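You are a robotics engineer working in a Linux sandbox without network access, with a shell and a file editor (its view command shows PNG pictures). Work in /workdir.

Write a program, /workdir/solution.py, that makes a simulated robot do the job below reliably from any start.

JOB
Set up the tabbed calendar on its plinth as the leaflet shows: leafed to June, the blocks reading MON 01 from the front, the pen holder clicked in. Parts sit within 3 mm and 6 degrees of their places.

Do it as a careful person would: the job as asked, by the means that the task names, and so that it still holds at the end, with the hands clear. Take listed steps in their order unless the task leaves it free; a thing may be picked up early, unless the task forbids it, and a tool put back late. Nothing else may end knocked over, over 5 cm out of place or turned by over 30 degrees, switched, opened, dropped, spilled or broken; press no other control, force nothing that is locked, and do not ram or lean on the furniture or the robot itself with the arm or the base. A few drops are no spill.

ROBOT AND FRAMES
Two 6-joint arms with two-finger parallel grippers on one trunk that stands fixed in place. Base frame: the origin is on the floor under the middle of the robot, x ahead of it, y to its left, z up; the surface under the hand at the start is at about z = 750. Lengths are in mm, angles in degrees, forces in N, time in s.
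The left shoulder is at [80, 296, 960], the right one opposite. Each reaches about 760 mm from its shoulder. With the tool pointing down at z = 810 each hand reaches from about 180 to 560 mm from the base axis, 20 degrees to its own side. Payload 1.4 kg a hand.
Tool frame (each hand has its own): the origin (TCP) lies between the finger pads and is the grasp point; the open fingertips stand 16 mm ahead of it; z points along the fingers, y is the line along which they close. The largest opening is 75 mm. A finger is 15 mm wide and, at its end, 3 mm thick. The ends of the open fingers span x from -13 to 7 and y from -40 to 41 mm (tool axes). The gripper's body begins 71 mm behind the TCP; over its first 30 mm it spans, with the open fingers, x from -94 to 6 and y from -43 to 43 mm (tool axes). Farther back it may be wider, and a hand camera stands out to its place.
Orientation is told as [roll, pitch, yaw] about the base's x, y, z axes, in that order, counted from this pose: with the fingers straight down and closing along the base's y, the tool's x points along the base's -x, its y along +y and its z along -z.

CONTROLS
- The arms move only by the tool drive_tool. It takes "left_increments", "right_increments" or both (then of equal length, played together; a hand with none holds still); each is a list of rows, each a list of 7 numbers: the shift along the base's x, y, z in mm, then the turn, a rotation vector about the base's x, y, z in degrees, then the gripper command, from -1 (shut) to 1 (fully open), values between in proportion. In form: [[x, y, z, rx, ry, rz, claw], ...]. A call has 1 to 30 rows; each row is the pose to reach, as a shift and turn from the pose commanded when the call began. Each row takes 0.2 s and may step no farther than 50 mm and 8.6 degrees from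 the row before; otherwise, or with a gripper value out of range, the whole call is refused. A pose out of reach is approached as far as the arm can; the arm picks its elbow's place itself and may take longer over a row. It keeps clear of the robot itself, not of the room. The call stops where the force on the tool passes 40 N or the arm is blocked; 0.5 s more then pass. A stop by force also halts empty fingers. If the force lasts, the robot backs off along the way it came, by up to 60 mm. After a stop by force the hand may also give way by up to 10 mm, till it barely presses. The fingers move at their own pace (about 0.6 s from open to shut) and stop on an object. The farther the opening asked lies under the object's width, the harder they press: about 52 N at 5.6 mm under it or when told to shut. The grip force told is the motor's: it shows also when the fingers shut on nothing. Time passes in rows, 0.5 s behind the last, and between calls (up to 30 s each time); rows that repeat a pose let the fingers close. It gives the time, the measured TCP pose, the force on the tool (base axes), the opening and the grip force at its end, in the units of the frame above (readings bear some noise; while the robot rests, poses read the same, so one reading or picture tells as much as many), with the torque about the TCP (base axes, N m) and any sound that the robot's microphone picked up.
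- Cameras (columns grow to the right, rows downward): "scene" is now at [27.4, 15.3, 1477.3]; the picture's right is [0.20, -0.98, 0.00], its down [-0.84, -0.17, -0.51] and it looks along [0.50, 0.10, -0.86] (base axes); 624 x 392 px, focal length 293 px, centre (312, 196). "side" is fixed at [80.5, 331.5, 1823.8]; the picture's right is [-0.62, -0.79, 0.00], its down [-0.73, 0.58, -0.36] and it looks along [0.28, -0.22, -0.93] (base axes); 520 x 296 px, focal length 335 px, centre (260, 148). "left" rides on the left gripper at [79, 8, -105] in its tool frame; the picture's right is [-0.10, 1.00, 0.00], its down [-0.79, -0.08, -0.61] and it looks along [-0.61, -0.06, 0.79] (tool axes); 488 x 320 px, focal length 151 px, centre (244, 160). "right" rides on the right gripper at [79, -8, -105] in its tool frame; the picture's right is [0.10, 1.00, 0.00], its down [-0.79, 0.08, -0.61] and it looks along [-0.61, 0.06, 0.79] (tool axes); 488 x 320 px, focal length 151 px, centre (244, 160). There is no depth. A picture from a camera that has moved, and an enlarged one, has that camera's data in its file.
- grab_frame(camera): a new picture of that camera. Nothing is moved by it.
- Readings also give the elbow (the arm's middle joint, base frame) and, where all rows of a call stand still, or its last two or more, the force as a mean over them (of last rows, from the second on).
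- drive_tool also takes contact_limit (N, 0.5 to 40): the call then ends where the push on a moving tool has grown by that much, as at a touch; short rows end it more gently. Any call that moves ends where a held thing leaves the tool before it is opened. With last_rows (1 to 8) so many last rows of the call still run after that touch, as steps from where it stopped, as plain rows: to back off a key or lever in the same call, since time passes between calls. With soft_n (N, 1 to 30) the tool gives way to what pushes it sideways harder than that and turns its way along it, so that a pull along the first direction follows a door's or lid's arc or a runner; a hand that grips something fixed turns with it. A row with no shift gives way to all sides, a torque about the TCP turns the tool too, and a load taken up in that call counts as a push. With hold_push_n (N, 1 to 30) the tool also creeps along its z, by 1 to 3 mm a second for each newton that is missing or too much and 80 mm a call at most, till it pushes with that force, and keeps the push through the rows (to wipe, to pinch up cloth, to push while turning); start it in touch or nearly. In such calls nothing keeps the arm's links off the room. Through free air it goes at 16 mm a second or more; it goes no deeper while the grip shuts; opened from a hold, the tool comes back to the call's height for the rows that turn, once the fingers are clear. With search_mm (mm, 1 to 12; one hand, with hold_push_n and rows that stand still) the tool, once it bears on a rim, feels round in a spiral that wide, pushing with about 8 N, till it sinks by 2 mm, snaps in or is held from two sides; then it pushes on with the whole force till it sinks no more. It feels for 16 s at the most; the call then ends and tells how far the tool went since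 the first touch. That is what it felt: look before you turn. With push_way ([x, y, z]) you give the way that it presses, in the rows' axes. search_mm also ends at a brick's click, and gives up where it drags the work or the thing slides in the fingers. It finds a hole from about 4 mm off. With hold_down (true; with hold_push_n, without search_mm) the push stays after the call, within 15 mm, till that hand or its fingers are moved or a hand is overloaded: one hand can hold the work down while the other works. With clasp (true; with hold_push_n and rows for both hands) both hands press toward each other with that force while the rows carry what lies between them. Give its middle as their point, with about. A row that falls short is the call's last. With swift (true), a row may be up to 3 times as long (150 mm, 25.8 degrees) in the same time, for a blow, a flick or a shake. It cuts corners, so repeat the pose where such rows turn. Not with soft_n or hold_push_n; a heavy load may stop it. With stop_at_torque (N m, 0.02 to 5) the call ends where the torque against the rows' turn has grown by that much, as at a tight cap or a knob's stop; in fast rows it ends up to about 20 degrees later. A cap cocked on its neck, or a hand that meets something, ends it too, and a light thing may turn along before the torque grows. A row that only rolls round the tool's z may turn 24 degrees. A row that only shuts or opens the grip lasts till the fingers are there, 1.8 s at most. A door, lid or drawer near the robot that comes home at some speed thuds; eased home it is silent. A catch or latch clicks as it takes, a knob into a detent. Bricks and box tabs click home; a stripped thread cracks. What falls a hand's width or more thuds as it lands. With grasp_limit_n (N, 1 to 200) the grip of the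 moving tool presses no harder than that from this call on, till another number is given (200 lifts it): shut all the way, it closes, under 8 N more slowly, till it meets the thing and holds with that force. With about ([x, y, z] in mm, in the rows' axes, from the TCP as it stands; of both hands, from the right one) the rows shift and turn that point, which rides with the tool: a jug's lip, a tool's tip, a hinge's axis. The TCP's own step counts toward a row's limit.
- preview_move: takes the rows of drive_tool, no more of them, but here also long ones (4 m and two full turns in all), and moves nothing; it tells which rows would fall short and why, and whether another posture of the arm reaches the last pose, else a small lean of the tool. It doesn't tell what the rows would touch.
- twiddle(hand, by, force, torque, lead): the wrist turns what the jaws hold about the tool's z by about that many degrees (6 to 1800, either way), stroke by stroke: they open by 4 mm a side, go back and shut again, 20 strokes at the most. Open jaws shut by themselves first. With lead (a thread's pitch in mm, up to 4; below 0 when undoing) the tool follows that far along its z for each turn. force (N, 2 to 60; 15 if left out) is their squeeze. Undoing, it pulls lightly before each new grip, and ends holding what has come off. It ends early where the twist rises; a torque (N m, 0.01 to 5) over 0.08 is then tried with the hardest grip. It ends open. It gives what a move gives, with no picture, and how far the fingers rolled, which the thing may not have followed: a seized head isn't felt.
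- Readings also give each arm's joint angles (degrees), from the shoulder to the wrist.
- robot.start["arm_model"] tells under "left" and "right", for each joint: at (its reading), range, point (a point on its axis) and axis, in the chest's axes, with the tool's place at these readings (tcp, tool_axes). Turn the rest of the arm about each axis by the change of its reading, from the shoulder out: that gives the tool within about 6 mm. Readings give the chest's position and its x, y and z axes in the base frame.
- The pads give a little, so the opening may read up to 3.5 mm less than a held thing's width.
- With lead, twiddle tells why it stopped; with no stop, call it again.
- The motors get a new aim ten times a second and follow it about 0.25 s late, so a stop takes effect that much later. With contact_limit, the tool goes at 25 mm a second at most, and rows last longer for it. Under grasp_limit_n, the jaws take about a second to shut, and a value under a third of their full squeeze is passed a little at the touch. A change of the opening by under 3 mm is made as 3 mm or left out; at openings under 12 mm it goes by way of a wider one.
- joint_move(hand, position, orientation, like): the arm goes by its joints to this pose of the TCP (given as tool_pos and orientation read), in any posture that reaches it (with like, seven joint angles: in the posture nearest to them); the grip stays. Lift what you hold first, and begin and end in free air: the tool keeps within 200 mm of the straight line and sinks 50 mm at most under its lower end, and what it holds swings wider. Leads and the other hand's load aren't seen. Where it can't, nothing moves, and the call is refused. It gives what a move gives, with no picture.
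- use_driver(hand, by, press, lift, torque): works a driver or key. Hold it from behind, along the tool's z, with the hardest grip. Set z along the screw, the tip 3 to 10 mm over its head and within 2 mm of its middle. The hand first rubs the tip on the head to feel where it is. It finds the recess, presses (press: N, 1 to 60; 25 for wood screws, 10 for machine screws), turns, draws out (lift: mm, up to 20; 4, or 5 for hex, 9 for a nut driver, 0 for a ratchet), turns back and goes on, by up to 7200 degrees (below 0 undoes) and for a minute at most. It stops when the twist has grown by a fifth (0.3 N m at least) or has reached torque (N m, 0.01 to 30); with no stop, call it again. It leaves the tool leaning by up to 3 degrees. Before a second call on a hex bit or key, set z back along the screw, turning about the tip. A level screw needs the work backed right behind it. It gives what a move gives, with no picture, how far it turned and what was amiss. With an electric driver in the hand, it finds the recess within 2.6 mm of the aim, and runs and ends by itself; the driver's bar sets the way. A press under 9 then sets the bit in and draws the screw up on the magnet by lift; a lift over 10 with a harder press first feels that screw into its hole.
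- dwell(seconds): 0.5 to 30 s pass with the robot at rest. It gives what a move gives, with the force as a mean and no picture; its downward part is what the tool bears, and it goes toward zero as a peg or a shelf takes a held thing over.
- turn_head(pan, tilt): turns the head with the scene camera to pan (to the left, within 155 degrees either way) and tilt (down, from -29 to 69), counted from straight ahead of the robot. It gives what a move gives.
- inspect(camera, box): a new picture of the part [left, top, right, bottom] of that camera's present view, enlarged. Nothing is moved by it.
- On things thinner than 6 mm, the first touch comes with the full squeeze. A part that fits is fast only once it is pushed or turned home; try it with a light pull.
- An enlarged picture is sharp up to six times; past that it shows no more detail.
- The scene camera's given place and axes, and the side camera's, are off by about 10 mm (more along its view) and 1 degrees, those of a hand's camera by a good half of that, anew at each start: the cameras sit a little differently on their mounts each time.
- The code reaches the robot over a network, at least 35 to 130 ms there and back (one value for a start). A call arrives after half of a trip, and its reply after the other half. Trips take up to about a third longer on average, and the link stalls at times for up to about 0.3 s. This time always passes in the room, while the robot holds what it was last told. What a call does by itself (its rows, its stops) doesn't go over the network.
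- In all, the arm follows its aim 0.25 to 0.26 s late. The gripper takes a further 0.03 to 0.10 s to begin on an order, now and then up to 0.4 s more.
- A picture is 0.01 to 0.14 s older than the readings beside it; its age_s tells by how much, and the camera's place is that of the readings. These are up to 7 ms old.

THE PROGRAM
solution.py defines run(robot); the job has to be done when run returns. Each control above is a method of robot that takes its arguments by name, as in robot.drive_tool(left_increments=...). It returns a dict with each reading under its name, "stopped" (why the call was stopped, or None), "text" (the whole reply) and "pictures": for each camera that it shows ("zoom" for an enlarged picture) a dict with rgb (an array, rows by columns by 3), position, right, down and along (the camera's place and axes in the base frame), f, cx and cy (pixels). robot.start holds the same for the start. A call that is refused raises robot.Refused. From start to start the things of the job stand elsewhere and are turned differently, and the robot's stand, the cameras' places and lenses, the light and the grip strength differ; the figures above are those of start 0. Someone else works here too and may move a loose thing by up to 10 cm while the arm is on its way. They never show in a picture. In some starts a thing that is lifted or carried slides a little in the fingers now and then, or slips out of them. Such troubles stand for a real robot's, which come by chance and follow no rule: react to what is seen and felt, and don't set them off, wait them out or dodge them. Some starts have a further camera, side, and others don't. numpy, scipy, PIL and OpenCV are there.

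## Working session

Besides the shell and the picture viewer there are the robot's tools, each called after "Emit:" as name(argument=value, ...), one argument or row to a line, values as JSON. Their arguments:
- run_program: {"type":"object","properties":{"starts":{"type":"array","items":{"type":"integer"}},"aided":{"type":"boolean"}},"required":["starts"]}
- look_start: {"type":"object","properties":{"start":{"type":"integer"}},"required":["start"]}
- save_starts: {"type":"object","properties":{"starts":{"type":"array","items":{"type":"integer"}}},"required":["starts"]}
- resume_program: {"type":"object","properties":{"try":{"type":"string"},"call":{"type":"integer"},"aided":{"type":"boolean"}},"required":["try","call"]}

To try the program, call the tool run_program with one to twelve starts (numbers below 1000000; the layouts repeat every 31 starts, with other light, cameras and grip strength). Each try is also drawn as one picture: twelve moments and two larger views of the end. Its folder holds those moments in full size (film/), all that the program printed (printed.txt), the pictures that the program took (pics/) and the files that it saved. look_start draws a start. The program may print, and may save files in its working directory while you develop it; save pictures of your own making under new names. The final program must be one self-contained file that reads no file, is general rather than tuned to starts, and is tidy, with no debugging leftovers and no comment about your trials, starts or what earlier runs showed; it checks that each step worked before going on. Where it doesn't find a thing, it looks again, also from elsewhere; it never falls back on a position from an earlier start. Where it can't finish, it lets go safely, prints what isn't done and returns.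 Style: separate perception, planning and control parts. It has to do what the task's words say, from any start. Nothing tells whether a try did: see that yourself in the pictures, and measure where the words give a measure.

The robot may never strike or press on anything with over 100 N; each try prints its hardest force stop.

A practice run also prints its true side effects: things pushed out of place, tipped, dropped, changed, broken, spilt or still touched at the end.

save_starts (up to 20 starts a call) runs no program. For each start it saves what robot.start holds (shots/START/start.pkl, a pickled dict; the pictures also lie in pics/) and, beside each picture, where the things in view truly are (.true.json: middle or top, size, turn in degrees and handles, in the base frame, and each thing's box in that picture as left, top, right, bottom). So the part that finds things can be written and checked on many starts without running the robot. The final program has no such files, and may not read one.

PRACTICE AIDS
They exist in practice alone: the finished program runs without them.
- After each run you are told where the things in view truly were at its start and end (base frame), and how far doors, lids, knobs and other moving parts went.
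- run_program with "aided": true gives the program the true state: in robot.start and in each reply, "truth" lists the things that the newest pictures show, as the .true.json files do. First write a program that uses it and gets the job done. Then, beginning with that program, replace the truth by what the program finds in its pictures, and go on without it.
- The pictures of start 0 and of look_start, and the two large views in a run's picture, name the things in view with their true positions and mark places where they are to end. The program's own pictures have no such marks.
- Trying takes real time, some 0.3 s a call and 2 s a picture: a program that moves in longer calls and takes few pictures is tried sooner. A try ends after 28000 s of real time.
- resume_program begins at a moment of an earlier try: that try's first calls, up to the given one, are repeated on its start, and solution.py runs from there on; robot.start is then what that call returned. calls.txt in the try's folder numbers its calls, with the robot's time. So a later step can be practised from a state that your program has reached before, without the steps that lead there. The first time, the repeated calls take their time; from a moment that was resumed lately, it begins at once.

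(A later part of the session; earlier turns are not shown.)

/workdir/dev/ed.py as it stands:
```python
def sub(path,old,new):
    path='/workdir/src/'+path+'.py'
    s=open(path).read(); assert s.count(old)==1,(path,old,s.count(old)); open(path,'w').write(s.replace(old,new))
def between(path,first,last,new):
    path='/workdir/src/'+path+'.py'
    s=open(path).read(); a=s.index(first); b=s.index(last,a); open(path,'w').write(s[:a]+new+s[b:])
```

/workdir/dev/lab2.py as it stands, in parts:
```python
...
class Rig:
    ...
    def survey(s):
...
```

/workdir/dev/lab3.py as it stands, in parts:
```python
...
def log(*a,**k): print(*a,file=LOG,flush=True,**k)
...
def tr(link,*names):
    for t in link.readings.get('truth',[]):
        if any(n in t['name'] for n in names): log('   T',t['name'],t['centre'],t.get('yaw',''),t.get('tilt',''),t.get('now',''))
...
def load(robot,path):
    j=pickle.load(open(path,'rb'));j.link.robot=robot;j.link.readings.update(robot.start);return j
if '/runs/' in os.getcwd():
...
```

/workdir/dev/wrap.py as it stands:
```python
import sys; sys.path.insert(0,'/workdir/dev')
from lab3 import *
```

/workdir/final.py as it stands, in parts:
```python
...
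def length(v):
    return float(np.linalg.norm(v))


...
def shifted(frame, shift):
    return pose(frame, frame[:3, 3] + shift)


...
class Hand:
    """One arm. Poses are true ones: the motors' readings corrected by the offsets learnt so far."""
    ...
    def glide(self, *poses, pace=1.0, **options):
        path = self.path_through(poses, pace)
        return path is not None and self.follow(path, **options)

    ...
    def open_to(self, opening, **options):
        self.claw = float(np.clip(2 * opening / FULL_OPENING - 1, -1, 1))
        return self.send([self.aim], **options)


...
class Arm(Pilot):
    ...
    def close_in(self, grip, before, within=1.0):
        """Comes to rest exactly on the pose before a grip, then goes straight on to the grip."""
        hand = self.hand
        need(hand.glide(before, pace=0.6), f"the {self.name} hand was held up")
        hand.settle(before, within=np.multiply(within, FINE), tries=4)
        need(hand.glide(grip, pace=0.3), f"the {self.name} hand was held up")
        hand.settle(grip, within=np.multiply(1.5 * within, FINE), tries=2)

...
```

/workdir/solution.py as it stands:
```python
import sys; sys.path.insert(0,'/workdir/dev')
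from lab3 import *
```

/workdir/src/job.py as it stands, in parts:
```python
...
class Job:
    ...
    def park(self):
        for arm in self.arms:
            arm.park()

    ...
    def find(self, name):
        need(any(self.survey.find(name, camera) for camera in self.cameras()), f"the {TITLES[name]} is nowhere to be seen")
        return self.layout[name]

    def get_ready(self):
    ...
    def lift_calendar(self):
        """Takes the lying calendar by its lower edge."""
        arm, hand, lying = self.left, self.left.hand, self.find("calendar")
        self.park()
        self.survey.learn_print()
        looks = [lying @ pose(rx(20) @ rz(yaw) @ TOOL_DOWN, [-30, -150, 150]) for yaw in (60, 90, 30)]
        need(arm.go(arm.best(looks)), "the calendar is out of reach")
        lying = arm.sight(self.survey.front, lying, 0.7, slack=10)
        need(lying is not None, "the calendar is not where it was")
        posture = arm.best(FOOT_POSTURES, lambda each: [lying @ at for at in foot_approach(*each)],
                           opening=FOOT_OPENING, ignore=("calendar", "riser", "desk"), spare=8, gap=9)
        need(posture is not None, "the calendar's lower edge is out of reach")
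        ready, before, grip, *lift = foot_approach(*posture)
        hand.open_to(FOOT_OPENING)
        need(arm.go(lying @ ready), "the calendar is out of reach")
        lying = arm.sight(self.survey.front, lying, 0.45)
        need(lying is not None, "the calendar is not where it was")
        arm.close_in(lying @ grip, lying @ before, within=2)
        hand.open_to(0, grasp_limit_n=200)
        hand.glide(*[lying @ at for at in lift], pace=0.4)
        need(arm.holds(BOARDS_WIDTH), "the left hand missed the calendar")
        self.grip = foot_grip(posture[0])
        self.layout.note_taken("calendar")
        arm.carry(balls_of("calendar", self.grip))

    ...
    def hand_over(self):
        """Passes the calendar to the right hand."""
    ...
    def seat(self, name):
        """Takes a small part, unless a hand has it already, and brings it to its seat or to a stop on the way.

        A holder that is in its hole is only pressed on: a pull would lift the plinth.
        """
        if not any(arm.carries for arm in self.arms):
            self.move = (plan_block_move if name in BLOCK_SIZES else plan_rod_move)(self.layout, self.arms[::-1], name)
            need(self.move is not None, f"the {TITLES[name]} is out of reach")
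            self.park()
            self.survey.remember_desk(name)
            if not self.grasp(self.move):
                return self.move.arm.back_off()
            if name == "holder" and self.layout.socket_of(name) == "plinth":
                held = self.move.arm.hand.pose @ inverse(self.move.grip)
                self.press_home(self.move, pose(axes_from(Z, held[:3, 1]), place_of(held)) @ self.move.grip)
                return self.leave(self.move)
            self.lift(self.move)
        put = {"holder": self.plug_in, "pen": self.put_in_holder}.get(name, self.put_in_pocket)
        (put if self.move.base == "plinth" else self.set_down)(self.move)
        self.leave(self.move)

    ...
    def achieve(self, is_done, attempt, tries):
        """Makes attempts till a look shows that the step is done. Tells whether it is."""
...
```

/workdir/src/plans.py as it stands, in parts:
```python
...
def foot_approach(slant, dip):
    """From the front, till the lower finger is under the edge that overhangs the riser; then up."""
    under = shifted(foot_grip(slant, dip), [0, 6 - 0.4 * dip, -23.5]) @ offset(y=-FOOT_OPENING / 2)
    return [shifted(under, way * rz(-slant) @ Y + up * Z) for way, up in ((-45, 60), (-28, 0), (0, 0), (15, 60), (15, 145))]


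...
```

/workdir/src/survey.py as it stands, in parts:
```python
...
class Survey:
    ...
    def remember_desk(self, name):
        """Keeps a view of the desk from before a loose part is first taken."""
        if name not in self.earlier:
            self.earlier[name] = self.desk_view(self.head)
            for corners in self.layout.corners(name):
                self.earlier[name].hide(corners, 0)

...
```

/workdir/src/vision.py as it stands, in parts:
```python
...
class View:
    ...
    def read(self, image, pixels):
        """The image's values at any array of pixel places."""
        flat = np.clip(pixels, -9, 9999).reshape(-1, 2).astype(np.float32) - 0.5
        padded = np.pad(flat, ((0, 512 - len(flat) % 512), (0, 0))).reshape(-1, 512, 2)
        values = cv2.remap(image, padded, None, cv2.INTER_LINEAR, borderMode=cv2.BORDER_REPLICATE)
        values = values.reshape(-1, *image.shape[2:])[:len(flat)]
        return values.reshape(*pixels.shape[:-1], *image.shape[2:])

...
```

```bash
cd /workdir && sed -n 1,135p src/parts.py
```

```text
from vision import *
# ======================================================================
# The parts: their sizes, and edge models of them
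# ======================================================================
PAD_TOP = 755.0
PLINTH_TOP = 773.0

# Plinth frame: origin in the middle of its top, x to its right, y to its back.
PLINTH_LOW, PLINTH_HIGH = np.array([-162.5, -90, -18]), np.array([162.5, 90, 0])
PLINTH_CORNERS = box_corners(PLINTH_LOW, PLINTH_HIGH)
RECESS_DEPTH = 5.0
GROOVES = np.array([[-17.6, -8.1, 0], [-17.6, 72.0, 0]])
GROOVE_SIZE = np.array([268.8, 11.6])
POCKETS = {"weekday": np.array([-79.6, -62.4, 0]), "white": np.array([-22.7, -62.4, 0]),
           "red": np.array([18.3, -62.4, 0])}
HOLE = np.array([134.1, -53.4, 0])

# Block frames: origin in the middle, z up; the weekday block reads MON from -y.
BLOCK_SIZES = {"weekday": np.array([62.0, 30, 30]), "white": np.full(3, 30.0), "red": np.full(3, 30.0)}
BEVELS = {"weekday": 0.9, "white": 0.2, "red": 0.9}

# Calendar frame: origin in the middle of the ring axis, x to the right, y from foot to rings,
# z out of the front page.
HALF_WIDTH, FOOT, PAGE_FOOT = 109.0, -171.4, -138.5
TAB_END, TAB_PITCH, TAB_HEIGHT = 133.0, 21.43, 20.1
EAR_END, EAR_TOP = 128.5, -144.5
FRONT_FACE, BACK_FACE = -1.8, -7.0
HINGE, SPREAD = np.array([0, -8, -4.4]), 27.7
CALENDAR_BOX = ([-TAB_END, FOOT, BACK_FACE], [TAB_END, 7, 5])
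BACK_BOARD_BOX = ([-TAB_END, FOOT - HINGE[1], -8], [TAB_END, 0, 1])
BACK_BOARD = offset(*HINGE) @ pose(rx(SPREAD))
STANDING = offset(*GROOVES[0] - [0, 0.2, RECESS_DEPTH]) @ pose(rx(90 - SPREAD / 2)) @ offset(0, -FOOT, 3)
TENT_CORNERS = np.r_[box_corners(*CALENDAR_BOX), transform(BACK_BOARD, box_corners(*BACK_BOARD_BOX))]
JUNE = 5
TAB_COLOURS = np.array([[48, 98, 175], [118, 68, 160], [52, 142, 92],
                        [205, 168, 42], [215, 105, 52], [178, 48, 55]], float)

# Holder, pen and rack frames: origin in the middle of the underside, z up.
SHAPES = {"plinth": [(PLINTH_LOW, PLINTH_HIGH)], "calendar": [CALENDAR_BOX],
          "riser": [([-80, -140, -45], [80, -25, BACK_FACE - 1])],
          "rack": [([-55, -25, 0], [55, 25, 34])],
          "holder": [([-12, -12, 0], [12, 12, 14]), ([-9, -9, 14], [9, 9, 56])],
          "pen": [([-5, -5, 0], [5, 5, 134])],
          **{name: [(-size / 2, size / 2)] for name, size in BLOCK_SIZES.items()}}

PEG_RADIUS, PEG_LENGTH, BORE_DEPTH = 5.0, 10.0, 40.0
ROD_SIZES = {"holder": np.array([18.0, 18, 56]), "pen": np.array([10.0, 10, 134])}
PART_SIZES = {**BLOCK_SIZES, **ROD_SIZES}

# Where the loose parts are to end, in the plinth's frame.
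SEATS = {**{name: offset(*pocket + 9.3 * Z) for name, pocket in POCKETS.items()},
         "holder": offset(*HOLE - PEG_LENGTH * Z), "pen": offset(*HOLE + 6 * Z)}

# The holes that the rods stand in: a rod's pose there, how much of it is hidden, and its play.
SOCKETS = {("holder", "rack"): (offset(-28, 0, 24), 10, (1, 1, 0.7, 0.7, 0.7, 0.1)),
           ("holder", "plinth"): (SEATS["holder"], 10, (0.5, 0.5, 0.5, 3, 3, 0.1)),
           ("pen", "rack"): (offset(30, 0, 5), 36, (1, 1, 0.7, 2, 2, 0.1)),
           ("pen", "plinth"): (SEATS["pen"], 50, (0.8, 0.8, 0.5, 3, 3, 0.1))}

# The poses in which the loose parts come to rest on a level top, with their middles over the origin.
STANCES = {"weekday": [offset(z=15), pose(ry(90), 31 * Z)], "white": [offset(z=15)], "red": [offset(z=15)],
           "holder": [pose(ry(94), [-28, 0, 13]), pose(ry(-94), [28, 0, 13]), np.eye(4), pose(ry(180), 56 * Z)],
           "pen": [pose(ry(90), [-67, 0, 5]), pose(ry(-90), [67, 0, 5])]}

PAD_CORNERS = np.array([[-430.0, -160, 0], [430, -160, 0], [430, 160, 0], [-430, 160, 0]])
PAD_THICKNESS = 5.0
PATCHES = {"pad": Patch([0, 0, 0], [860, 320], [-0.135, -0.045, -0.55], [0.06, 0.07, 0.3]),
           "plinth": Patch([0, 0, 0], [325, 180], [0.23, -0.15, -0.7], [0.08, 0.09, 0.35]),
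           "calendar": Patch([0, -155, 0], [218, 33], [-0.35, 0.45, -0.8], [0.14, 0.14, 0.3]),
           "rack": Patch([0, 0, 26], [110, 54], [0.19, -0.34, -0.45], [0.08, 0.1, 0.35]),
           "weekday": Patch([0, 0, 7], [62, 36], [-0.045, 0.06, -1.35], [0.06, 0.06, 0.35]),
           "white": Patch([0, 0, 15], [28, 28], [-0.03, 0.045, 0.25], [0.05, 0.05, 0.14]),
           "red": Patch([0, 0, 8], [32, 32], [0.9, 0, -0.8], [0.25, 0.15, 0.4])}

PAD_TINT = unit([-1, -0.7, -0.9])
WOOD_TINT = unit([1, -1, 0])
BOARD_TINT = unit([-1, -0.2, 1.2])
GOLD_TINT = unit([1, 0.7, 0])


def chroma(colour):
    return unit(colour - np.mean(colour, -1, keepdims=True))


def pad_edges():
    """The pad's outline against the desk; in front, that is its lower edge."""
    edges = Edges(25)
    for k, inward in enumerate((Y, -X, -Y, X)):
        edges.rim(PAD_CORNERS[[k, (k + 1) % 4]] - (k == 0) * PAD_THICKNESS * Z, Z, inward, PAD_TINT)
    return edges


def add_recess(edges, centre, size):
    """The rim of a rectangular recess, and the foot of each wall that can be seen."""
    corners = centre + np.array([[-1, -1, 0], [1, -1, 0], [1, 1, 0], [-1, 1, 0]]) * np.r_[size, 0] / 2
    for k, wall in enumerate((Y, -X, -Y, X)):
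        a, b = corners[k], corners[(k + 1) % 4]
        sunk = 2.2 * wall - 4.7 * Z
        edges.line(a, b, (Z, wall), wall - Z, DARKER, trim=1.5)
        edges.line(a, b, (Z, -wall), wall, DARKER, trim=1.5)
        edges.line(a + sunk, b + sunk, (wall - 0.15 * Z, (size[1 - k % 2] - 2) * Z - 5 * wall), Z, DARKER, trim=2.5)


def plinth_edges(piece):
    edges = Edges(piece).box(PLINTH_LOW, PLINTH_HIGH, WOOD_TINT, crease=DARKER)
    for groove in GROOVES:
        add_recess(edges, groove, GROOVE_SIZE)
    for name, pocket in POCKETS.items():
        add_recess(edges, pocket, BLOCK_SIZES[name][:2] + [3.5, 4.2])
    return edges.add(Edges().ring(-0.8, 5.5, DARKER, count=10), offset(*HOLE))


def page_height(month, y):
    return 1 + (3.7 - 0.42 * month) * y / PAGE_FOOT


def tab_corners(month):
    """The corners of a month's tab (January is 0) while its leaf lies on the front board."""
    side = 1 - 2 * (month % 2)
    low = PAGE_FOOT + month // 2 * TAB_PITCH
    corners = np.array([[HALF_WIDTH, low, 0], [TAB_END, low, 0],
                        [TAB_END, low + TAB_HEIGHT, 0], [HALF_WIDTH, low + TAB_HEIGHT, 0]]) * [side, 1, 1]
    corners[:, 2] = page_height(month, corners[:, 1])
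    return corners


def calendar_edges(first_month=0):
    """The front of the calendar, with the leaves from this month on."""
    edges = Edges(15)
    span = np.array([-X, X]) * HALF_WIDTH
    edges.line(*span + [0, FOOT, FRONT_FACE], (Z, Y), Y, BOARD_TINT)
    edges.line(*span + [0, FOOT, FRONT_FACE], (Z, -Y), Y, BOARD_TINT)
    if first_month == 0:
        edges.rim(span + Z, Z, -Y, LIGHTER)
        edges.rim(span + [0, -74.7, 3.0], Z, Y, LIGHTER)
```

```bash
cd /workdir && cat > /tmp/e.py <<'E'
from ed import *
sub('plans','''    return [shifted(under, way * rz(-slant) @ Y + up * Z) for way, up in ((-45, 60), (-28, 0), (0, 0), (15, 60), (15, 145))]''',
'''    steps = ((-45, 60), (-28, 0), (0, 0), (11, 32), (15, 70), (15, 145))
    return [shifted(under, way * rz(-slant) @ Y + up * Z) for way, up in steps]''')
sub('job','''        """Takes the lying calendar by its lower edge."""''','''        """Takes the lying calendar by its lower edge. That is raised before the fingers shut, lest they squeeze it out."""''')
sub('job','ready, before, grip, *lift = foot_approach(*posture)','ready, before, grip, raised, *lift = foot_approach(*posture)')
sub('job','''        arm.close_in(lying @ grip, lying @ before, within=2)
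''','''        arm.close_in(lying @ grip, lying @ before, within=2)
        hand.open_to(FOOT_OPENING - 33)
        hand.glide(lying @ raised, pace=0.25)
''')
E
./py /tmp/e.py
python3 - <<'E'
s=open('/workdir/dev/lab3.py').read()
s=s.replace("j.link.readings.update(robot.start);return j","j.link.readings.update(robot.start);j.survey.__dict__.setdefault('earlier',{});return j")
open('/workdir/dev/lab3.py','w').write(s)
E
cp dev/wrap.py solution.py; cat >> solution.py <<'E'
def run(robot):
    j=load(robot,'/workdir/runs/062_start44/state_47.pkl')
    o=Hand.send
    def send(s,*a,**k):
        r=o(s,*a,**k);log(robot._n-1,s.opening,end='');tr(j.link,'tabbed');return r
    Hand.send=send
    j.lift_calendar();Hand.send=o
    j.achieve(j.calendar_stands,j.stand_calendar,3)
E
```

```text
(no output)
```

Emit:
resume_program(
  try="062_start44",
  call=47,
  aided=true,
)

```text
start 44: the program ran to its end; ended at 150 s after 65 calls; force stops 0; side effects: none; picture: runs/064_start44/film.png
truly, at the start (base frame, mm): calendar plinth middle [416.0, -88.0, 764.0], turned -90.0 degrees; date cube middle [418.0, -419.0, 770.0], turned 125.0 degrees; tabbed calendar middle [383.0, 250.0, 794.0], turned -90.0 degrees; weekday block middle [350.0, -368.0, 770.0], turned -169.0 degrees; date cube middle [479.0, -478.0, 770.0], turned 166.0 degrees; desk pen middle [487.0, -380.0, 827.0], turned -90.0 degrees; pen holder middle [488.0, -322.0, 807.0], turned -90.0 degrees; desk pad middle [388.0, -50.0, 752.0], turned -90.0 degrees; back board middle [372.0, 250.0, 792.0], turned to -0.0 degrees (shut 0.0, open 28.0); tabbed january leaf middle [392.0, 248.0, 798.0], turned to -0.0 degrees (shut 0.0, open 329.0); tabbed march leaf middle [393.0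, 248.0, 798.0], turned to -0.0 degrees (shut 0.0, open 329.0); tabbed may leaf middle [393.0, 248.0, 797.0], turned to -0.0 degrees (shut 0.0, open 329.0); tabbed july leaf middle [393.0, 248.0, 797.0], turned to -0.0 degrees (shut 0.0, open 329.0); tabbed september leaf middle [394.0, 248.0, 796.0], turned to -0.0 degrees (shut 0.0, open 329.0); tabbed november leaf middle [394.0, 248.0, 796.0], turned to -0.0 degrees (shut 0.0, open 329.0); tabbed february leaf middle [392.0, 252.0, 798.0], turned to -0.0 degrees (shut 0.0, open 329.0)
truly, at the end (base frame, mm): calendar plinth middle [416.0, -88.0, 764.0], turned -90.0 degrees; date cube middle [418.0, -419.0, 770.0], turned 125.0 degrees; tabbed calendar middle [430.0, -73.0, 855.0], turned -91.0 degrees; weekday block middle [350.0, -368.0, 770.0], turned -169.0 degrees; date cube middle [479.0, -478.0, 770.0], turned 166.0 degrees; desk pen middle [487.0, -380.0, 827.0], turned -90.0 degrees; pen holder middle [488.0, -322.0, 807.0], turned -90.0 degrees; memo block middle [395.0, 251.0, 773.0], turned -96.0 degrees; pen middle [390.0, -710.0, 755.0], turned -10.0 degrees; drilled block middle [488.0, -350.0, 772.0], turned -90.0 degrees; pen middle [350.0, -755.0, 755.0], turned 5.0 degrees; highlighter middle [370.0, -805.0, 759.0], turned -4.0 degrees
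truly, parts that move: back board turns from 0 (shut) to 28 (open) degrees: -0 at the start, -0 to -0 on the way, -0 at the end; tabbed january leaf turns from 0 (shut) to 329 (open) degrees: -0 at the start, -0 to -0 on the way, -0 at the end; tabbed march leaf turns from 0 (shut) to 329 (open) degrees: -0 at the start, -0 to -0 on the way, -0 at the end; tabbed may leaf turns from 0 (shut) to 329 (open) degrees: -0 at the start, -0 to -0 on the way, -0 at the end; tabbed july leaf turns from 0 (shut) to 329 (open) degrees: -0 at the start, -0 to -0 on the way, -0 at the end; tabbed september leaf turns from 0 (shut) to 329 (open) degrees: -0 at the start, -0 to -0 on the way, -0 at the end; tabbed november leaf turns from 0 (shut) to 329 (open) degrees: -0 at the start, -0 to -0 on the way, -0 at the end; tabbed february leaf turns from 0 (shut) to 329 (open) degrees: -0 at the start, -0 to -0 on the way, -0 at the end
```

```bash
cd /workdir && cut -c1-170 runs/064_start44/log.txt; ./tr 064_start44 56 85
```

```text
 [1] sight_large_calendar 0.57 74 [-0.1 -0.  -0.   0.   0.1 -0. ] sp [0.2 0.1 0.3]
 [2] learn_print 0.66 86 [-1.1 -0.3  0.2 -0.1  0.9  0. ] sp [0.4 0.3 0.6]
3 75.0   T tabbed calendar [383.0, 250.0, 794.0] -90.0 0 
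   T tabbed february leaf [392.0, 252.0, 798.0]   -0.0
   T tabbed january leaf [392.0, 248.0, 798.0]   -0.0
   T tabbed april leaf [393.0, 252.0, 798.0]   -0.0
   T tabbed march leaf [393.0, 248.0, 798.0]   -0.0
   T tabbed june leaf [393.0, 252.0, 797.0]   -0.0
   T tabbed may leaf [393.0, 248.0, 797.0]   -0.0
   T tabbed august leaf [393.0, 252.0, 797.0]   -0.0
   T tabbed july leaf [393.0, 248.0, 797.0]   -0.0
 [3] lift_calendar 0.98 220 [-3.4  1.8 -3.2  0.7  1.  -0.2] sp [0.1 0.1 0.2]
5 58.1   T tabbed calendar [383.0, 250.0, 794.0] -90.0 0 
   T tabbed february leaf [392.0, 252.0, 798.0]   -0.0
   T tabbed january leaf [392.0, 248.0, 798.0]   -0.0
   T tabbed april leaf [393.0, 252.0, 798.0]   -0.0
   T tabbed march leaf [393.0, 248.0, 798.0]   -0.0
   T tabbed june leaf [393.0, 252.0, 797.0]   -0.0
   T tabbed may leaf [393.0, 248.0, 797.0]   -0.0
   T tabbed august leaf [393.0, 252.0, 797.0]   -0.0
   T tabbed july leaf [393.0, 248.0, 797.0]   -0.0
6 58.1   T tabbed calendar [383.0, 250.0, 794.0] -90.0 0 
   T tabbed february leaf [392.0, 252.0, 798.0]   -0.0
   T tabbed april leaf [393.0, 252.0, 798.0]   -0.0
   T tabbed june leaf [393.0, 252.0, 797.0]   -0.0
   T tabbed august leaf [393.0, 252.0, 797.0]   -0.0
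   T tabbed october leaf [394.0, 252.0, 796.0]   -0.0
   T tabbed december leaf [394.0, 252.0, 796.0]   -0.0
   T tabbed january leaf [392.0, 248.0, 798.0]   -0.0
   T tabbed march leaf [393.0, 248.0, 798.0]   -0.0
 [4] lift_calendar 0.94 191 [-5.2  1.6 -6.5 -0.   0.8  0.3] sp [0.2 0.1 0.2]
8 58.1   T tabbed calendar [383.0, 250.0, 794.0] -90.0 0 
   T tabbed february leaf [392.0, 252.0, 798.0]   -0.0
   T tabbed april leaf [393.0, 252.0, 798.0]   -0.0
   T tabbed june leaf [393.0, 252.0, 797.0]   -0.0
   T tabbed august leaf [393.0, 252.0, 797.0]   -0.0
   T tabbed october leaf [394.0, 252.0, 796.0]   -0.0
   T tabbed december leaf [394.0, 252.0, 796.0]   -0.0
   T tabbed january leaf [392.0, 248.0, 798.0]   -0.0
9 58.1   T tabbed calendar [383.0, 250.0, 794.0] -90.0 0 
   T tabbed february leaf [392.0, 252.0, 798.0]   -0.0
   T tabbed april leaf [393.0, 252.0, 798.0]   -0.0
   T tabbed june leaf [393.0, 252.0, 797.0]   -0.0
   T tabbed august leaf [393.0, 252.0, 797.0]   -0.0
   T tabbed october leaf [394.0, 252.0, 796.0]   -0.0
   T tabbed december leaf [394.0, 252.0, 796.0]   -0.0
   T tabbed january leaf [392.0, 248.0, 798.0]   -0.0
10 58.1   T tabbed calendar [383.0, 250.0, 794.0] -90.0 0 
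   T tabbed february leaf [392.0, 252.0, 798.0]   -0.0
   T tabbed april leaf [393.0, 252.0, 798.0]   -0.0
   T tabbed june leaf [393.0, 252.0, 797.0]   -0.0
   T tabbed august leaf [393.0, 252.0, 797.0]   -0.0
   T tabbed october leaf [394.0, 252.0, 796.0]   -0.0
   T tabbed december leaf [394.0, 252.0, 796.0]   -0.0
   T tabbed january leaf [392.0, 248.0, 798.0]   -0.0
  HALT left stopped in row 1 (left hand): the held thing left the tool; the commanded pose is now the measured one  [-42.8  24.2 148.8  -2.   39.3  34.2]
11 24.2   T tabbed calendar [390.0, 244.0, 794.0] -93.0 0 
   T tabbed february leaf [399.0, 245.0, 798.0]   -0.0
   T tabbed april leaf [399.0, 245.0, 798.0]   -0.0
   T tabbed june leaf [399.0, 245.0, 797.0]   -0.0
   T tabbed august leaf [400.0, 245.0, 797.0]   -0.0
   T tabbed october leaf [400.0, 245.0, 796.0]   -0.0
   T tabbed december leaf [400.0, 245.0, 796.0]   -0.0
   T tabbed january leaf [399.0, 241.0, 798.0]   -0.0
12 24.2   T tabbed calendar [397.0, 241.0, 804.0] -94.0 13 
   T tabbed february leaf [406.0, 242.0, 805.0]   -0.0
   T tabbed april leaf [406.0, 242.0, 805.0]   -0.0
   T tabbed june leaf [407.0, 242.0, 804.0]   -0.0
   T tabbed august leaf [407.0, 242.0, 804.0]   -0.0
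   T tabbed october leaf [407.0, 242.0, 803.0]   -0.0
   T tabbed december leaf [407.0, 242.0, 803.0]   -0.0
   T tabbed january leaf [406.0, 239.0, 806.0]   -0.0
13 5.7   T tabbed calendar [405.0, 237.0, 809.0] -96.0 24 
   T tabbed february leaf [415.0, 238.0, 809.0]   -0.0
   T tabbed april leaf [415.0, 238.0, 808.0]   -0.0
   T tabbed june leaf [415.0, 238.0, 808.0]   -0.0
   T tabbed august leaf [415.0, 237.0, 807.0]   -0.0
   T tabbed october leaf [416.0, 237.0, 806.0]   -0.0
   T tabbed december leaf [416.0, 237.0, 806.0]   -0.0
   T tabbed january leaf [415.0, 234.0, 809.0]   -0.0
14 3.5   T tabbed calendar [380.0, 236.0, 869.0] -96.0 46 
   T tabbed february leaf [389.0, 237.0, 865.0]   -0.0
   T tabbed april leaf [388.0, 237.0, 864.0]   -0.0
   T tabbed june leaf [388.0, 237.0, 864.0]   -0.0
   T tabbed august leaf [388.0, 237.0, 863.0]   -0.0
   T tabbed october leaf [388.0, 237.0, 863.0]   -0.0
   T tabbed december leaf [388.0, 237.0, 862.0]   -0.0
   T tabbed january leaf [388.0, 233.0, 865.0]   -0.0
   T tabbed march leaf [388.0, 233.0, 864.0]   -0.0
## calendar_stands False  call 15 t 76.7 
 [5] sight_large_plinth 0.83 222 [-0.  -0.1 -0.1 -0.   0.1  0. ] sp [0.1 0.1 0.2]
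 [6] take_by_rings 0.81 167 [ -5.8 -15.8  -2.    2.    1.9  -6.1] sp [0.1 0.2 0.3]
 [7] take_by_rings 0.78 160 [ 2.7 -3.1 -2.1  0.5  0.4 -0.7] sp [0.1 0.2 0.1]
 [8] swing_open 0.8 194 [-4.9  6.  -0.3 -0.9 -0.3  0.9] sp [0.3 0.1 0.4]
 [9] watch_calendar 0.82 191 [-1.1  3.7 -4.2  0.6 -0.5  0.8] sp [0.4 0.2 0.2]
 [10] watch_calendar 0.73 100 [-0.7 -0.2 -0.3 -0.  -0.2  0.2] sp [0.2 0.3 0.3]
 [11] watch_calendar 0.83 196 [-1.4  0.1 -0.3 -0.  -0.   0.3] sp [0.4 0.2 0.2]
 [12] watch_calendar 0.74 82 [-0.6 -0.5 -0.9 -0.1  0.2  0.1] sp [0.2 0.3 0.4]
 [13] watch_calendar 0.82 195 [-0.1  0.1 -1.1 -0.2  0.   0.1] sp [0.3 0.2 0.2]
 [14] watch_calendar 0.75 76 [-0.6 -0.4 -0.7 -0.   0.2  0.2] sp [0.2 0.3 0.5]
## stand_calendar None  call 61 t 141.5 
 [15] inspect_calendar 0.93 66 [ 3.4 -0.3  0.1 -0.   1.  -0.7] sp [0.4 0.3 0.5]
 [16] inspect_calendar 0.82 101 [-0.   0.  -0.1 -0.  -0.  -0. ] sp [0.1 0.1 0.2]
## calendar_stands True [2.8 2.5 0. ] m0 call 65 t 150.2 cale[ 2.6  2.7 -0.8] -1/76
56 136.0 r 1 settle/settle [442.3, -108.7, 955.6] [-38.1, -52.3, 120.4] w 11.2 52.0 F [3.7, 0.0, -1.5] 
 settled True [0.1 0.1 0.1 -0.1 0.1 0.2]
58 138.4 r 2 set_in_grooves/glide [443.2, -107.4, 953.4] [-38.4, -52.5, 120.9] w 11.2 51.7 F [-0.5, 0.5, -0.6] 
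59 139.2 r 1 let_go/relax [442.5, -106.7, 952.3] [-37.4, -52.5, 119.6] w 11.2 52.2 F [2.8, 0.0, -0.3] 
60 140.2 r 1 let_go/open_to [442.9, -106.2, 952.3] [-37.9, -52.4, 120.1] w 34.3 0.2 F [2.2, 0.7, -0.6] 
61 141.5 r 3 let_go/glide [433.1, -147.3, 975.7] [-38.0, -51.7, 119.6] w 34.3 0.1 F [-0.1, 1.1, -2.6] 
62 144.8 l 13 park/go [266.2, 483.3, 1011.6] [-0.5, -0.5, -0.7] w 0.0 40.2 F [-0.4, -1.2, -0.9] 
63 149.2 r 18 park/go [248.1, -505.1, 1031.4] [-2.9, -6.2, 2.7] w 34.3 0.1 F [0.6, -1.1, 2.1] 
64 150.2 r 2 park/go [250.2, -499.6, 1012.4] [-1.8, -2.1, -1.5] w 34.3 0.0 F [0.5, 0.0, 1.1] 
```

```bash
cd /workdir && for d in runs/062* runs/063*; do echo -n "$d "; grep -m1 take_by_rings $d/log.txt | tr -d '\n'; grep -m2 'lift_calendar/open_to' $d/trace.txt | tail -1 | cut -d' ' -f9-13; done; cat src/room.py | sed -n 60,186p
```

```text
runs/062_start32  [32] take_by_rings 0.85 190 [-2.1  3.8  1.2  1.2  0.6 -0.9] sp [0.1 0.2 0.3][-73.1, 9.4, 61.6] w 4.3
runs/062_start33  [35] take_by_rings 0.88 195 [-16.8  -7.8  -5.2   2.4   1.2  -4.7] sp [0.1 0.2 0.3][-61.5, 9.8, 59.1] w 6.0
runs/062_start34  [33] take_by_rings 0.87 201 [-1.2  0.9 -4.3  1.2  1.5 -0.6] sp [0.1 0.2 0.3][-70.5, 12.1, 57.5] w 4.2
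runs/062_start35  [32] take_by_rings 0.84 194 [-0.4 -3.9 -2.6  1.   0.6 -0.2] sp [0.1 0.2 0.3][-66.6, 12.0, 58.9] w 5.3
runs/062_start37  [32] take_by_rings 0.88 198 [7.7 4.8 1.3 0.4 0.1 2.5] sp [0.1 0.2 0.3][-67.9, 10.2, 58.4] w 4.3
runs/062_start38  [32] take_by_rings 0.84 194 [-1.9  3.  -4.1  0.8  1.2 -0.5] sp [0.1 0.2 0.3][-67.3, 12.7, 61.4] w 4.0
runs/062_start39  [32] take_by_rings 0.8 170 [-17.4 -12.1  -2.1   2.3   1.6  -5.6] sp [0.1 0.2 0.3][-59.2, 8.8, 60.4] w 7.5
runs/062_start40  [32] take_by_rings 0.9 206 [ 0.5  3.6 -1.8  0.9  0.3 -0.3] sp [0.1 0.2 0.3][-68.8, 14.0, 60.9] w 4.5
runs/062_start42  [32] take_by_rings 0.83 182 [-3.1  3.6 -3.9  1.4  1.  -0.7] sp [0.1 0.2 0.3][-68.7, 10.4, 59.4] w 4.1
runs/062_start44  [39] take_by_rings 0.82 174 [-3.9 -3.6  0.8  1.3  0.7 -2.2] sp [0.1 0.2 0.3][-48.8, 17.4, 64.3] w 0.0
runs/063_start41  [33] take_by_rings 0.82 188 [-4.3  4.2 -0.4  1.1  0.6 -0.8] sp [0.1 0.2 0.3][-66.6, 9.3, 59.8] w 4.1
runs/063_start43  [52] take_by_rings 0.84 186 [-2.3 -2.8 -1.5  0.7  0.7 -0.8] sp [0.1 0.2 0.3][-48.0, 16.5, 63.3] w 0.0
runs/063_start45  [32] take_by_rings 0.86 199 [-3.3  0.3 -4.6  1.2  0.9 -0.6] sp [0.1 0.2 0.3][-69.4, 7.5, 59.9] w 4.1
runs/063_start46  [34] take_by_rings 0.86 195 [-5.  -8.7 -3.1  2.2  1.2 -3. ] sp [0.1 0.2 0.3][-58.3, 13.4, 61.5] w 8.5
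                gaps[name] = min(gaps.get(name, np.inf), (apart - balls[:, 3]).min())
        return gaps


TRUNK = Room()
TRUNK.put("robot", np.eye(4), ([-200, -433, 791], [188, 433, 855]), ([-100, -50, 0], [50, 50, 1600]),
          ([7, 247, 850], [113, 353, 1003]), ([7, -353, 850], [113, -247, 1003]))


class Pilot:
    """Plans one arm's moves so that it, and what it holds, keep clear of the room and the other arm."""

    def __init__(self, hand, camera, room):
        self.hand, self.camera, self.room = hand, camera, room
        self.other = None
        self.load = np.zeros((0, 4))
        self.chance = np.random.default_rng(0)

    def tool_balls(self, opening):
        eye = place_of(self.camera.mount)
        finger = FINGER_BALLS + [0, opening / 2, 0, 0]
        return np.r_[self.load, finger, finger * [1, -1, 1, 1], PALM_BALLS,
                     rod_balls([-15, 0, -125], eye, 9, 8), [[*eye, 19]] * 3]

    def arm_balls(self, joints):
        """The tool's pose, and balls that cover the arm down to its wrist."""
        tool, points, axes = self.hand.chain.links(joints + self.hand.offsets[:6])
        elbow, wrist, heel = points[2], points[3], transform(tool, [-44, 0, -166])
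        outward = unit(points[4] - heel)
        balls = np.r_[rod_balls(points[1], elbow, 45, 5), rod_balls(elbow, wrist, 44, 7),
                      rod_balls(wrist, wrist + 70 * outward, 36, 3), rod_balls(heel, heel + 72 * outward, 34, 4)]
        shift = self.hand.offsets[6:]
        return shifted(tool, shift), balls + [*shift, 0]

    def gaps(self, joints, opening=None, ignore=()):
        tool, arm = self.arm_balls(joints)
        fingers = self.tool_balls(self.hand.opening if opening is None else opening)
        balls = np.r_[moved_balls(tool, fingers), arm[5:]]
        gaps = self.room.gaps(balls, ignore)
        gaps.update(TRUNK.gaps(moved_balls(self.hand.chain.forward(joints) @ inverse(tool), balls)))
        gaps["upper arm"] = gap_between(arm[:5], balls[:len(fingers)]) - 8
        if "other arm" not in ignore:
            gaps["other arm"] = gap_between(self.other.balls(), balls[::-3]) - 10
        return gaps

    def balls(self):
        """A rough cover of the whole arm as it stands."""
        tool, arm = self.arm_balls(self.hand.joints)
        return np.r_[arm, moved_balls(tool, self.tool_balls(self.hand.opening)[::-4])]

    def clearance(self, joints, opening=None, ignore=()):
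        return min(self.gaps(joints, opening, ignore).values())

    def merit(self, poses, opening=None, ignore=(), spare=12.0, gap=15.0):
        """How well the arm can take these poses: 1 with all the joint range and room asked for, under 0 if not."""
        joints, worst = None, 1.0
        for goal in poses:
            joints = self.hand.joints_for(goal, joints)
            if joints is None:
                return -9.0
            worst = min(worst, (self.hand.chain.room(joints) - 3) / spare,
                        (self.clearance(joints, opening, ignore) - 2) / gap)
            if worst < 0:
                break
        return worst

    def best(self, options, poses_of=lambda goal: [goal], **terms):
        """The first of the options with full merit, else the one with the most; None if none will do."""
        chosen, most = None, 0.0
        for option in options:
            merit = self.merit(poses_of(option), **terms)
            if merit > most:
                chosen, most = option, merit
            if most >= 1:
                break
        return chosen

    def viewpoint(self, target, eyes):
        """A free pose with the camera at one of these places, and the target just clear of the fingers."""
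        options = []
        for eye in eyes:
            cameras = [pose(axes_from(target - eye, 0.01 * X - Z) @ rz(roll) @ rx(-26), eye) for roll in range(0, 360, 15)]
            options += sorted((camera @ inverse(self.camera.mount) for camera in cameras), key=self.hand.room_at)[:-7:-1]
        return self.best(options, spare=15, gap=28)

    def stretch_is_clear(self, start, end, needs, ignore):
        """Whether a straight joint move keeps a gap that grows from what is needed at its ends."""
        count = int(np.abs(end - start).max() / 3) + 2
        for share in sorted(np.linspace(0, 1, count + 1)[1:-1], key=lambda each: abs(each - 0.5)):
            need = min(needs[0] + 2 * share * count, needs[1] + 2 * (1 - share) * count, 22)
            if self.clearance(start + (end - start) * share, ignore=ignore) < need:
                return False
        return True

    def route(self, goal, ignore=()):
        """Joint angles to pass through on a free way to this pose, or None."""
        start = self.hand.joints
        end = self.hand.joints_for(goal, start)
        if end is None:
            return None
        first, last = (min(self.clearance(joints, ignore=ignore), 22) - 4 for joints in (start, end))
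        if self.stretch_is_clear(start, end, (first, last), ignore):
            return [end]
        for stops in self.detours(start, end):
            knots, needs = [start, *stops, end], [first] + [22] * len(stops) + [last]
            if all(self.clearance(stop, ignore=ignore) > 22 for stop in stops) \
                    and all(self.stretch_is_clear(*knots[k:k + 2], needs[k:k + 2], ignore) for k in range(len(stops) + 1)):
                return knots[1:]
        return None

    def detours(self, start, end):
        """Lists of stops between two postures, the shorter ways first."""
        chain = self.hand.chain
        for size in np.linspace(0.2, 1.2, 11):
            for count in (1, 2) * 12:
                stops = []
                for share in [self.chance.uniform(0.1, 1)] if count == 1 else [0.1, self.chance.uniform(0.85, 1)]:
                    joints = start + (end - start) * share
                    tool = chain.forward(joints)
                    away = size * (self.chance.normal([-50, 0, 140], 60) - 60 * tool[:3, 2])
                    stops.append(chain.within_range(chain.solve(shifted(tool, away), joints)[0], 6))
                yield stops

    def go(self, goal, pace=1.0, ignore=()):
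        """Takes the hand to this pose through free air. Tells whether it got there."""
        stops = None if goal is None else self.route(goal, ignore)
        return stops is not None and self.hand.follow(self.hand.path_over(stops, pace))
```

```bash
cd /workdir && cat > /tmp/e.py <<'E'
from ed import *
sub('plans','[0, 6 - 0.4 * dip, -23.5]','[0, -3 - 0.1 * dip, -23.5]')
sub('job','FOOT_OPENING - 33','FOOT_OPENING - 19')
E
./py /tmp/e.py; grep -h -m1 'calendar_stands False' runs/062_start{33,39,32}/log.txt runs/063_start43/log.txt
cp dev/wrap.py solution.py; cat >> solution.py <<'E'
import glob
def run(robot):
    ps=[p for r in('062_start44','062_start33','062_start39','062_start32','063_start43') for p in glob.glob(f'/workdir/runs/{r}/state_[4-9]?.pkl')]
    j=load(robot,min(ps,key=lambda p:abs(pickle.load(open(p,'rb')).link.readings['clock']-robot.start['clock'])+length(np.subtract(pickle.load(open(p,'rb')).link.readings['left_tool_pos'],robot.start['left_tool_pos']))))
    o=Hand.send
    def send(s,*a,**k):
        r=o(s,*a,**k)
        if s.opening<57: log('##',robot._n-1,s.opening,end='');tr(j.link,'tabbed cal')
        return r
    Hand.send=send
    j.lift_calendar();Hand.send=o
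    j.hand_over()
E
```

```text
## calendar_stands False  call 82 t 99.3 
## calendar_stands False  call 48 t 55.6 
## calendar_stands False  call 47 t 54.7 
## calendar_stands False  call 124 t 156.1 
```

Emit:
resume_program(
  try="062_start44",
  call=47,
  aided=true,
)

```text
start 44: the program ran to its end; ended at 103 s after 30 calls; force stops 0; side effects: set calendar is still touched; picture: runs/065_start44/film.png
truly, at the start (base frame, mm): calendar plinth middle [416.0, -88.0, 764.0], turned -90.0 degrees; date cube middle [418.0, -419.0, 770.0], turned 125.0 degrees; tabbed calendar middle [383.0, 250.0, 794.0], turned -90.0 degrees; weekday block middle [350.0, -368.0, 770.0], turned -169.0 degrees; date cube middle [479.0, -478.0, 770.0], turned 166.0 degrees; desk pen middle [487.0, -380.0, 827.0], turned -90.0 degrees; pen holder middle [488.0, -322.0, 807.0], turned -90.0 degrees; desk pad middle [388.0, -50.0, 752.0], turned -90.0 degrees; back board middle [372.0, 250.0, 792.0], turned to -0.0 degrees (shut 0.0, open 28.0); tabbed january leaf middle [392.0, 248.0, 798.0], turned to -0.0 degrees (shut 0.0, open 329.0); tabbed march leaf middle [393.0, 248.0, 798.0], turned to -0.0 degrees (shut 0.0, open 329.0); tabbed may leaf middle [393.0, 248.0, 797.0], turned to -0.0 degrees (shut 0.0, open 329.0); tabbed july leaf middle [393.0, 248.0, 797.0], turned to -0.0 degrees (shut 0.0, open 329.0); tabbed september leaf middle [394.0, 248.0, 796.0], turned to -0.0 degrees (shut 0.0, open 329.0); tabbed november leaf middle [394.0, 248.0, 796.0], turned to -0.0 degrees (shut 0.0, open 329.0); tabbed february leaf middle [392.0, 252.0, 798.0], turned to -0.0 degrees (shut 0.0, open 329.0)
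truly, at the end (base frame, mm): calendar plinth middle [416.0, -88.0, 764.0], turned -90.0 degrees; date cube middle [418.0, -419.0, 770.0], turned 125.0 degrees; tabbed calendar middle [461.0, 43.0, 957.0], turned -134.0 degrees; weekday block middle [350.0, -368.0, 770.0], turned -169.0 degrees; date cube middle [479.0, -478.0, 770.0], turned 166.0 degrees; desk pen middle [487.0, -380.0, 827.0], turned -90.0 degrees; pen holder middle [488.0, -322.0, 807.0], turned -90.0 degrees; tabbed november leaf middle [467.0, 34.0, 958.0], turned to -0.0 degrees (shut 0.0, open 329.0); tabbed september leaf middle [467.0, 34.0, 958.0], turned to -0.0 degrees (shut 0.0, open 329.0); tabbed july leaf middle [466.0, 35.0, 959.0], turned to -0.0 degrees (shut 0.0, open 329.0); tabbed may leaf middle [466.0, 35.0, 959.0], turned to -0.0 degrees (shut 0.0, open 329.0); tabbed march leaf middle [466.0, 35.0, 959.0], turned to -0.0 degrees (shut 0.0, open 329.0); tabbed january leaf middle [465.0, 35.0, 960.0], turned to -0.0 degrees (shut 0.0, open 329.0); tabbed december leaf middle [470.0, 37.0, 959.0], turned to -0.0 degrees (shut 0.0, open 329.0); tabbed october leaf middle [469.0, 37.0, 959.0], turned to -0.0 degrees (shut 0.0, open 329.0); tabbed august leaf middle [469.0, 37.0, 960.0], turned to -0.0 degrees (shut 0.0, open 329.0)
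truly, parts that move: back board turns from 0 (shut) to 28 (open) degrees: -0 at the start, -0 to -0 on the way, -0 at the end; tabbed january leaf turns from 0 (shut) to 329 (open) degrees: -0 at the start, -0 to -0 on the way, -0 at the end; tabbed march leaf turns from 0 (shut) to 329 (open) degrees: -0 at the start, -0 to -0 on the way, -0 at the end; tabbed may leaf turns from 0 (shut) to 329 (open) degrees: -0 at the start, -0 to -0 on the way, -0 at the end; tabbed july leaf turns from 0 (shut) to 329 (open) degrees: -0 at the start, -0 to -0 on the way, -0 at the end; tabbed september leaf turns from 0 (shut) to 329 (open) degrees: -0 at the start, -0 to -0 on the way, -0 at the end; tabbed november leaf turns from 0 (shut) to 329 (open) degrees: -0 at the start, -0 to -0 on the way, -0 at the end; tabbed february leaf turns from 0 (shut) to 329 (open) degrees: -0 at the start, -0 to -0 on the way, -0 at the end
```

```bash
cd /workdir && grep -E '^##|HALT|rings' runs/065_start44/log.txt | cut -c1-130
```

```text
## 10 38.9   T tabbed calendar [383.0, 250.0, 794.0] -90.0 0 
## 11 38.9   T tabbed calendar [391.0, 247.0, 806.0] -91.0 13 
## 12 4.4   T tabbed calendar [405.0, 243.0, 816.0] -93.0 34 
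## 13 3.7   T tabbed calendar [380.0, 243.0, 875.0] -94.0 46 
 [5] take_by_rings 0.82 177 [-6.2 -3.   1.1  1.5  0.9 -2.9] sp [0.1 0.2 0.3]
 [6] take_by_rings 0.78 161 [ 4.1 -4.7 -1.3  0.3  0.2 -0.9] sp [0.1 0.2 0.1]
```

Emit:
resume_program(
  try="062_start39",
  call=48,
  aided=true,
)

```text
start 39: the program ran to its end; ended at 104 s after 32 calls; force stops 0; side effects: set calendar is still touched; picture: runs/066_start39/film.png
truly, at the start (base frame, mm): calendar plinth middle [455.0, -82.0, 764.0], turned -90.0 degrees; date cube middle [443.0, -450.0, 770.0], turned 46.0 degrees; tabbed calendar middle [423.0, 256.0, 794.0], turned -90.0 degrees; weekday block middle [356.0, -354.0, 770.0], turned -82.0 degrees; date cube middle [296.0, -284.0, 770.0], turned -98.0 degrees; desk pen middle [525.0, -375.0, 827.0], turned -90.0 degrees; pen holder middle [526.0, -317.0, 807.0], turned -90.0 degrees; desk pad middle [427.0, -44.0, 752.0], turned -90.0 degrees; back board middle [412.0, 256.0, 792.0], turned to -0.0 degrees (shut 0.0, open 28.0); tabbed january leaf middle [432.0, 254.0, 798.0], turned to -0.0 degrees (shut 0.0, open 329.0); tabbed march leaf middle [432.0, 254.0, 798.0], turned to -0.0 degrees (shut 0.0, open 329.0); tabbed may leaf middle [433.0, 254.0, 797.0], turned to -0.0 degrees (shut 0.0, open 329.0); tabbed july leaf middle [433.0, 254.0, 797.0], turned to -0.0 degrees (shut 0.0, open 329.0); tabbed september leaf middle [433.0, 254.0, 796.0], turned to -0.0 degrees (shut 0.0, open 329.0); tabbed november leaf middle [434.0, 254.0, 796.0], turned to -0.0 degrees (shut 0.0, open 329.0); tabbed february leaf middle [432.0, 257.0, 798.0], turned to -0.0 degrees (shut 0.0, open 329.0)
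truly, at the end (base frame, mm): calendar plinth middle [455.0, -82.0, 764.0], turned -90.0 degrees; date cube middle [443.0, -450.0, 770.0], turned 46.0 degrees; tabbed calendar middle [458.0, 59.0, 953.0], turned -134.0 degrees; weekday block middle [356.0, -354.0, 770.0], turned -82.0 degrees; date cube middle [296.0, -284.0, 770.0], turned -98.0 degrees; desk pen middle [525.0, -375.0, 827.0], turned -90.0 degrees; pen holder middle [526.0, -317.0, 807.0], turned -90.0 degrees; tabbed november leaf middle [464.0, 50.0, 954.0], turned to -0.0 degrees (shut 0.0, open 329.0); tabbed september leaf middle [463.0, 50.0, 954.0], turned to -0.0 degrees (shut 0.0, open 329.0); tabbed july leaf middle [463.0, 50.0, 955.0], turned to -0.0 degrees (shut 0.0, open 329.0); tabbed may leaf middle [463.0, 50.0, 955.0], turned to -0.0 degrees (shut 0.0, open 329.0); tabbed march leaf middle [462.0, 50.0, 956.0], turned to -0.0 degrees (shut 0.0, open 329.0); tabbed january leaf middle [462.0, 50.0, 956.0], turned to -0.0 degrees (shut 0.0, open 329.0); tabbed december leaf middle [466.0, 52.0, 955.0], turned to -0.0 degrees (shut 0.0, open 329.0); tabbed october leaf middle [466.0, 52.0, 955.0], turned to -0.0 degrees (shut 0.0, open 329.0); tabbed august leaf middle [466.0, 53.0, 956.0], turned to -0.0 degrees (shut 0.0, open 329.0)
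truly, parts that move: back board turns from 0 (shut) to 28 (open) degrees: -0 at the start, -0 to -0 on the way, -0 at the end; tabbed january leaf turns from 0 (shut) to 329 (open) degrees: -0 at the start, -0 to -0 on the way, -0 at the end; tabbed march leaf turns from 0 (shut) to 329 (open) degrees: -0 at the start, -0 to -0 on the way, -0 at the end; tabbed may leaf turns from 0 (shut) to 329 (open) degrees: -0 at the start, -0 to -0 on the way, -0 at the end; tabbed july leaf turns from 0 (shut) to 329 (open) degrees: -0 at the start, -0 to -0 on the way, -0 at the end; tabbed september leaf turns from 0 (shut) to 329 (open) degrees: -0 at the start, -0 to -0 on the way, -0 at the end; tabbed november leaf turns from 0 (shut) to 329 (open) degrees: -0 at the start, -0 to -0 on the way, -0 at the end; tabbed february leaf turns from 0 (shut) to 329 (open) degrees: -0 at the start, -0 to -0 on the way, -0 at the end
```

```bash
cd /workdir && grep -E '^##|HALT|rings' runs/066_start39/log.txt | cut -c1-130
```

```text
## 11 39.0   T tabbed calendar [423.0, 255.0, 794.0] -90.0 0 
## 12 39.0   T tabbed calendar [431.0, 252.0, 805.0] -92.0 13 
## 13 4.2   T tabbed calendar [446.0, 249.0, 817.0] -95.0 35 
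## 14 3.6   T tabbed calendar [417.0, 248.0, 875.0] -95.0 45 
 [5] take_by_rings 0.8 174 [-12.3  -5.2   0.1   2.2   1.3  -4.2] sp [0.1 0.2 0.3]
 [6] take_by_rings 0.76 184 [ 1.7 -4.  -0.9  0.3  0.1 -0.7] sp [0.1 0.2 0.1]
```

```bash
cd /workdir && cat > /tmp/e.py <<'E'
from ed import *
sub('job','''is nowhere to be seen")
        return self.layout[name]''','''is nowhere to be seen")
        self.park()
        return self.layout[name]''')
sub('job','''self.find("calendar")
        self.park()
''','''self.find("calendar")
''')
sub('job','''            self.park()
            self.survey.remember_desk(name)''','''            self.survey.remember_desk(name)''')
E
./py /tmp/e.py; ./rd weekday,white,red,holder,pen 3; cat solution.py
```

```text
import sys; sys.path.insert(0,'/workdir/dev')
from lab3 import *
import drops; drops.watch(); drops.hook('weekday,white,red,holder,pen'.split(','),3)
```

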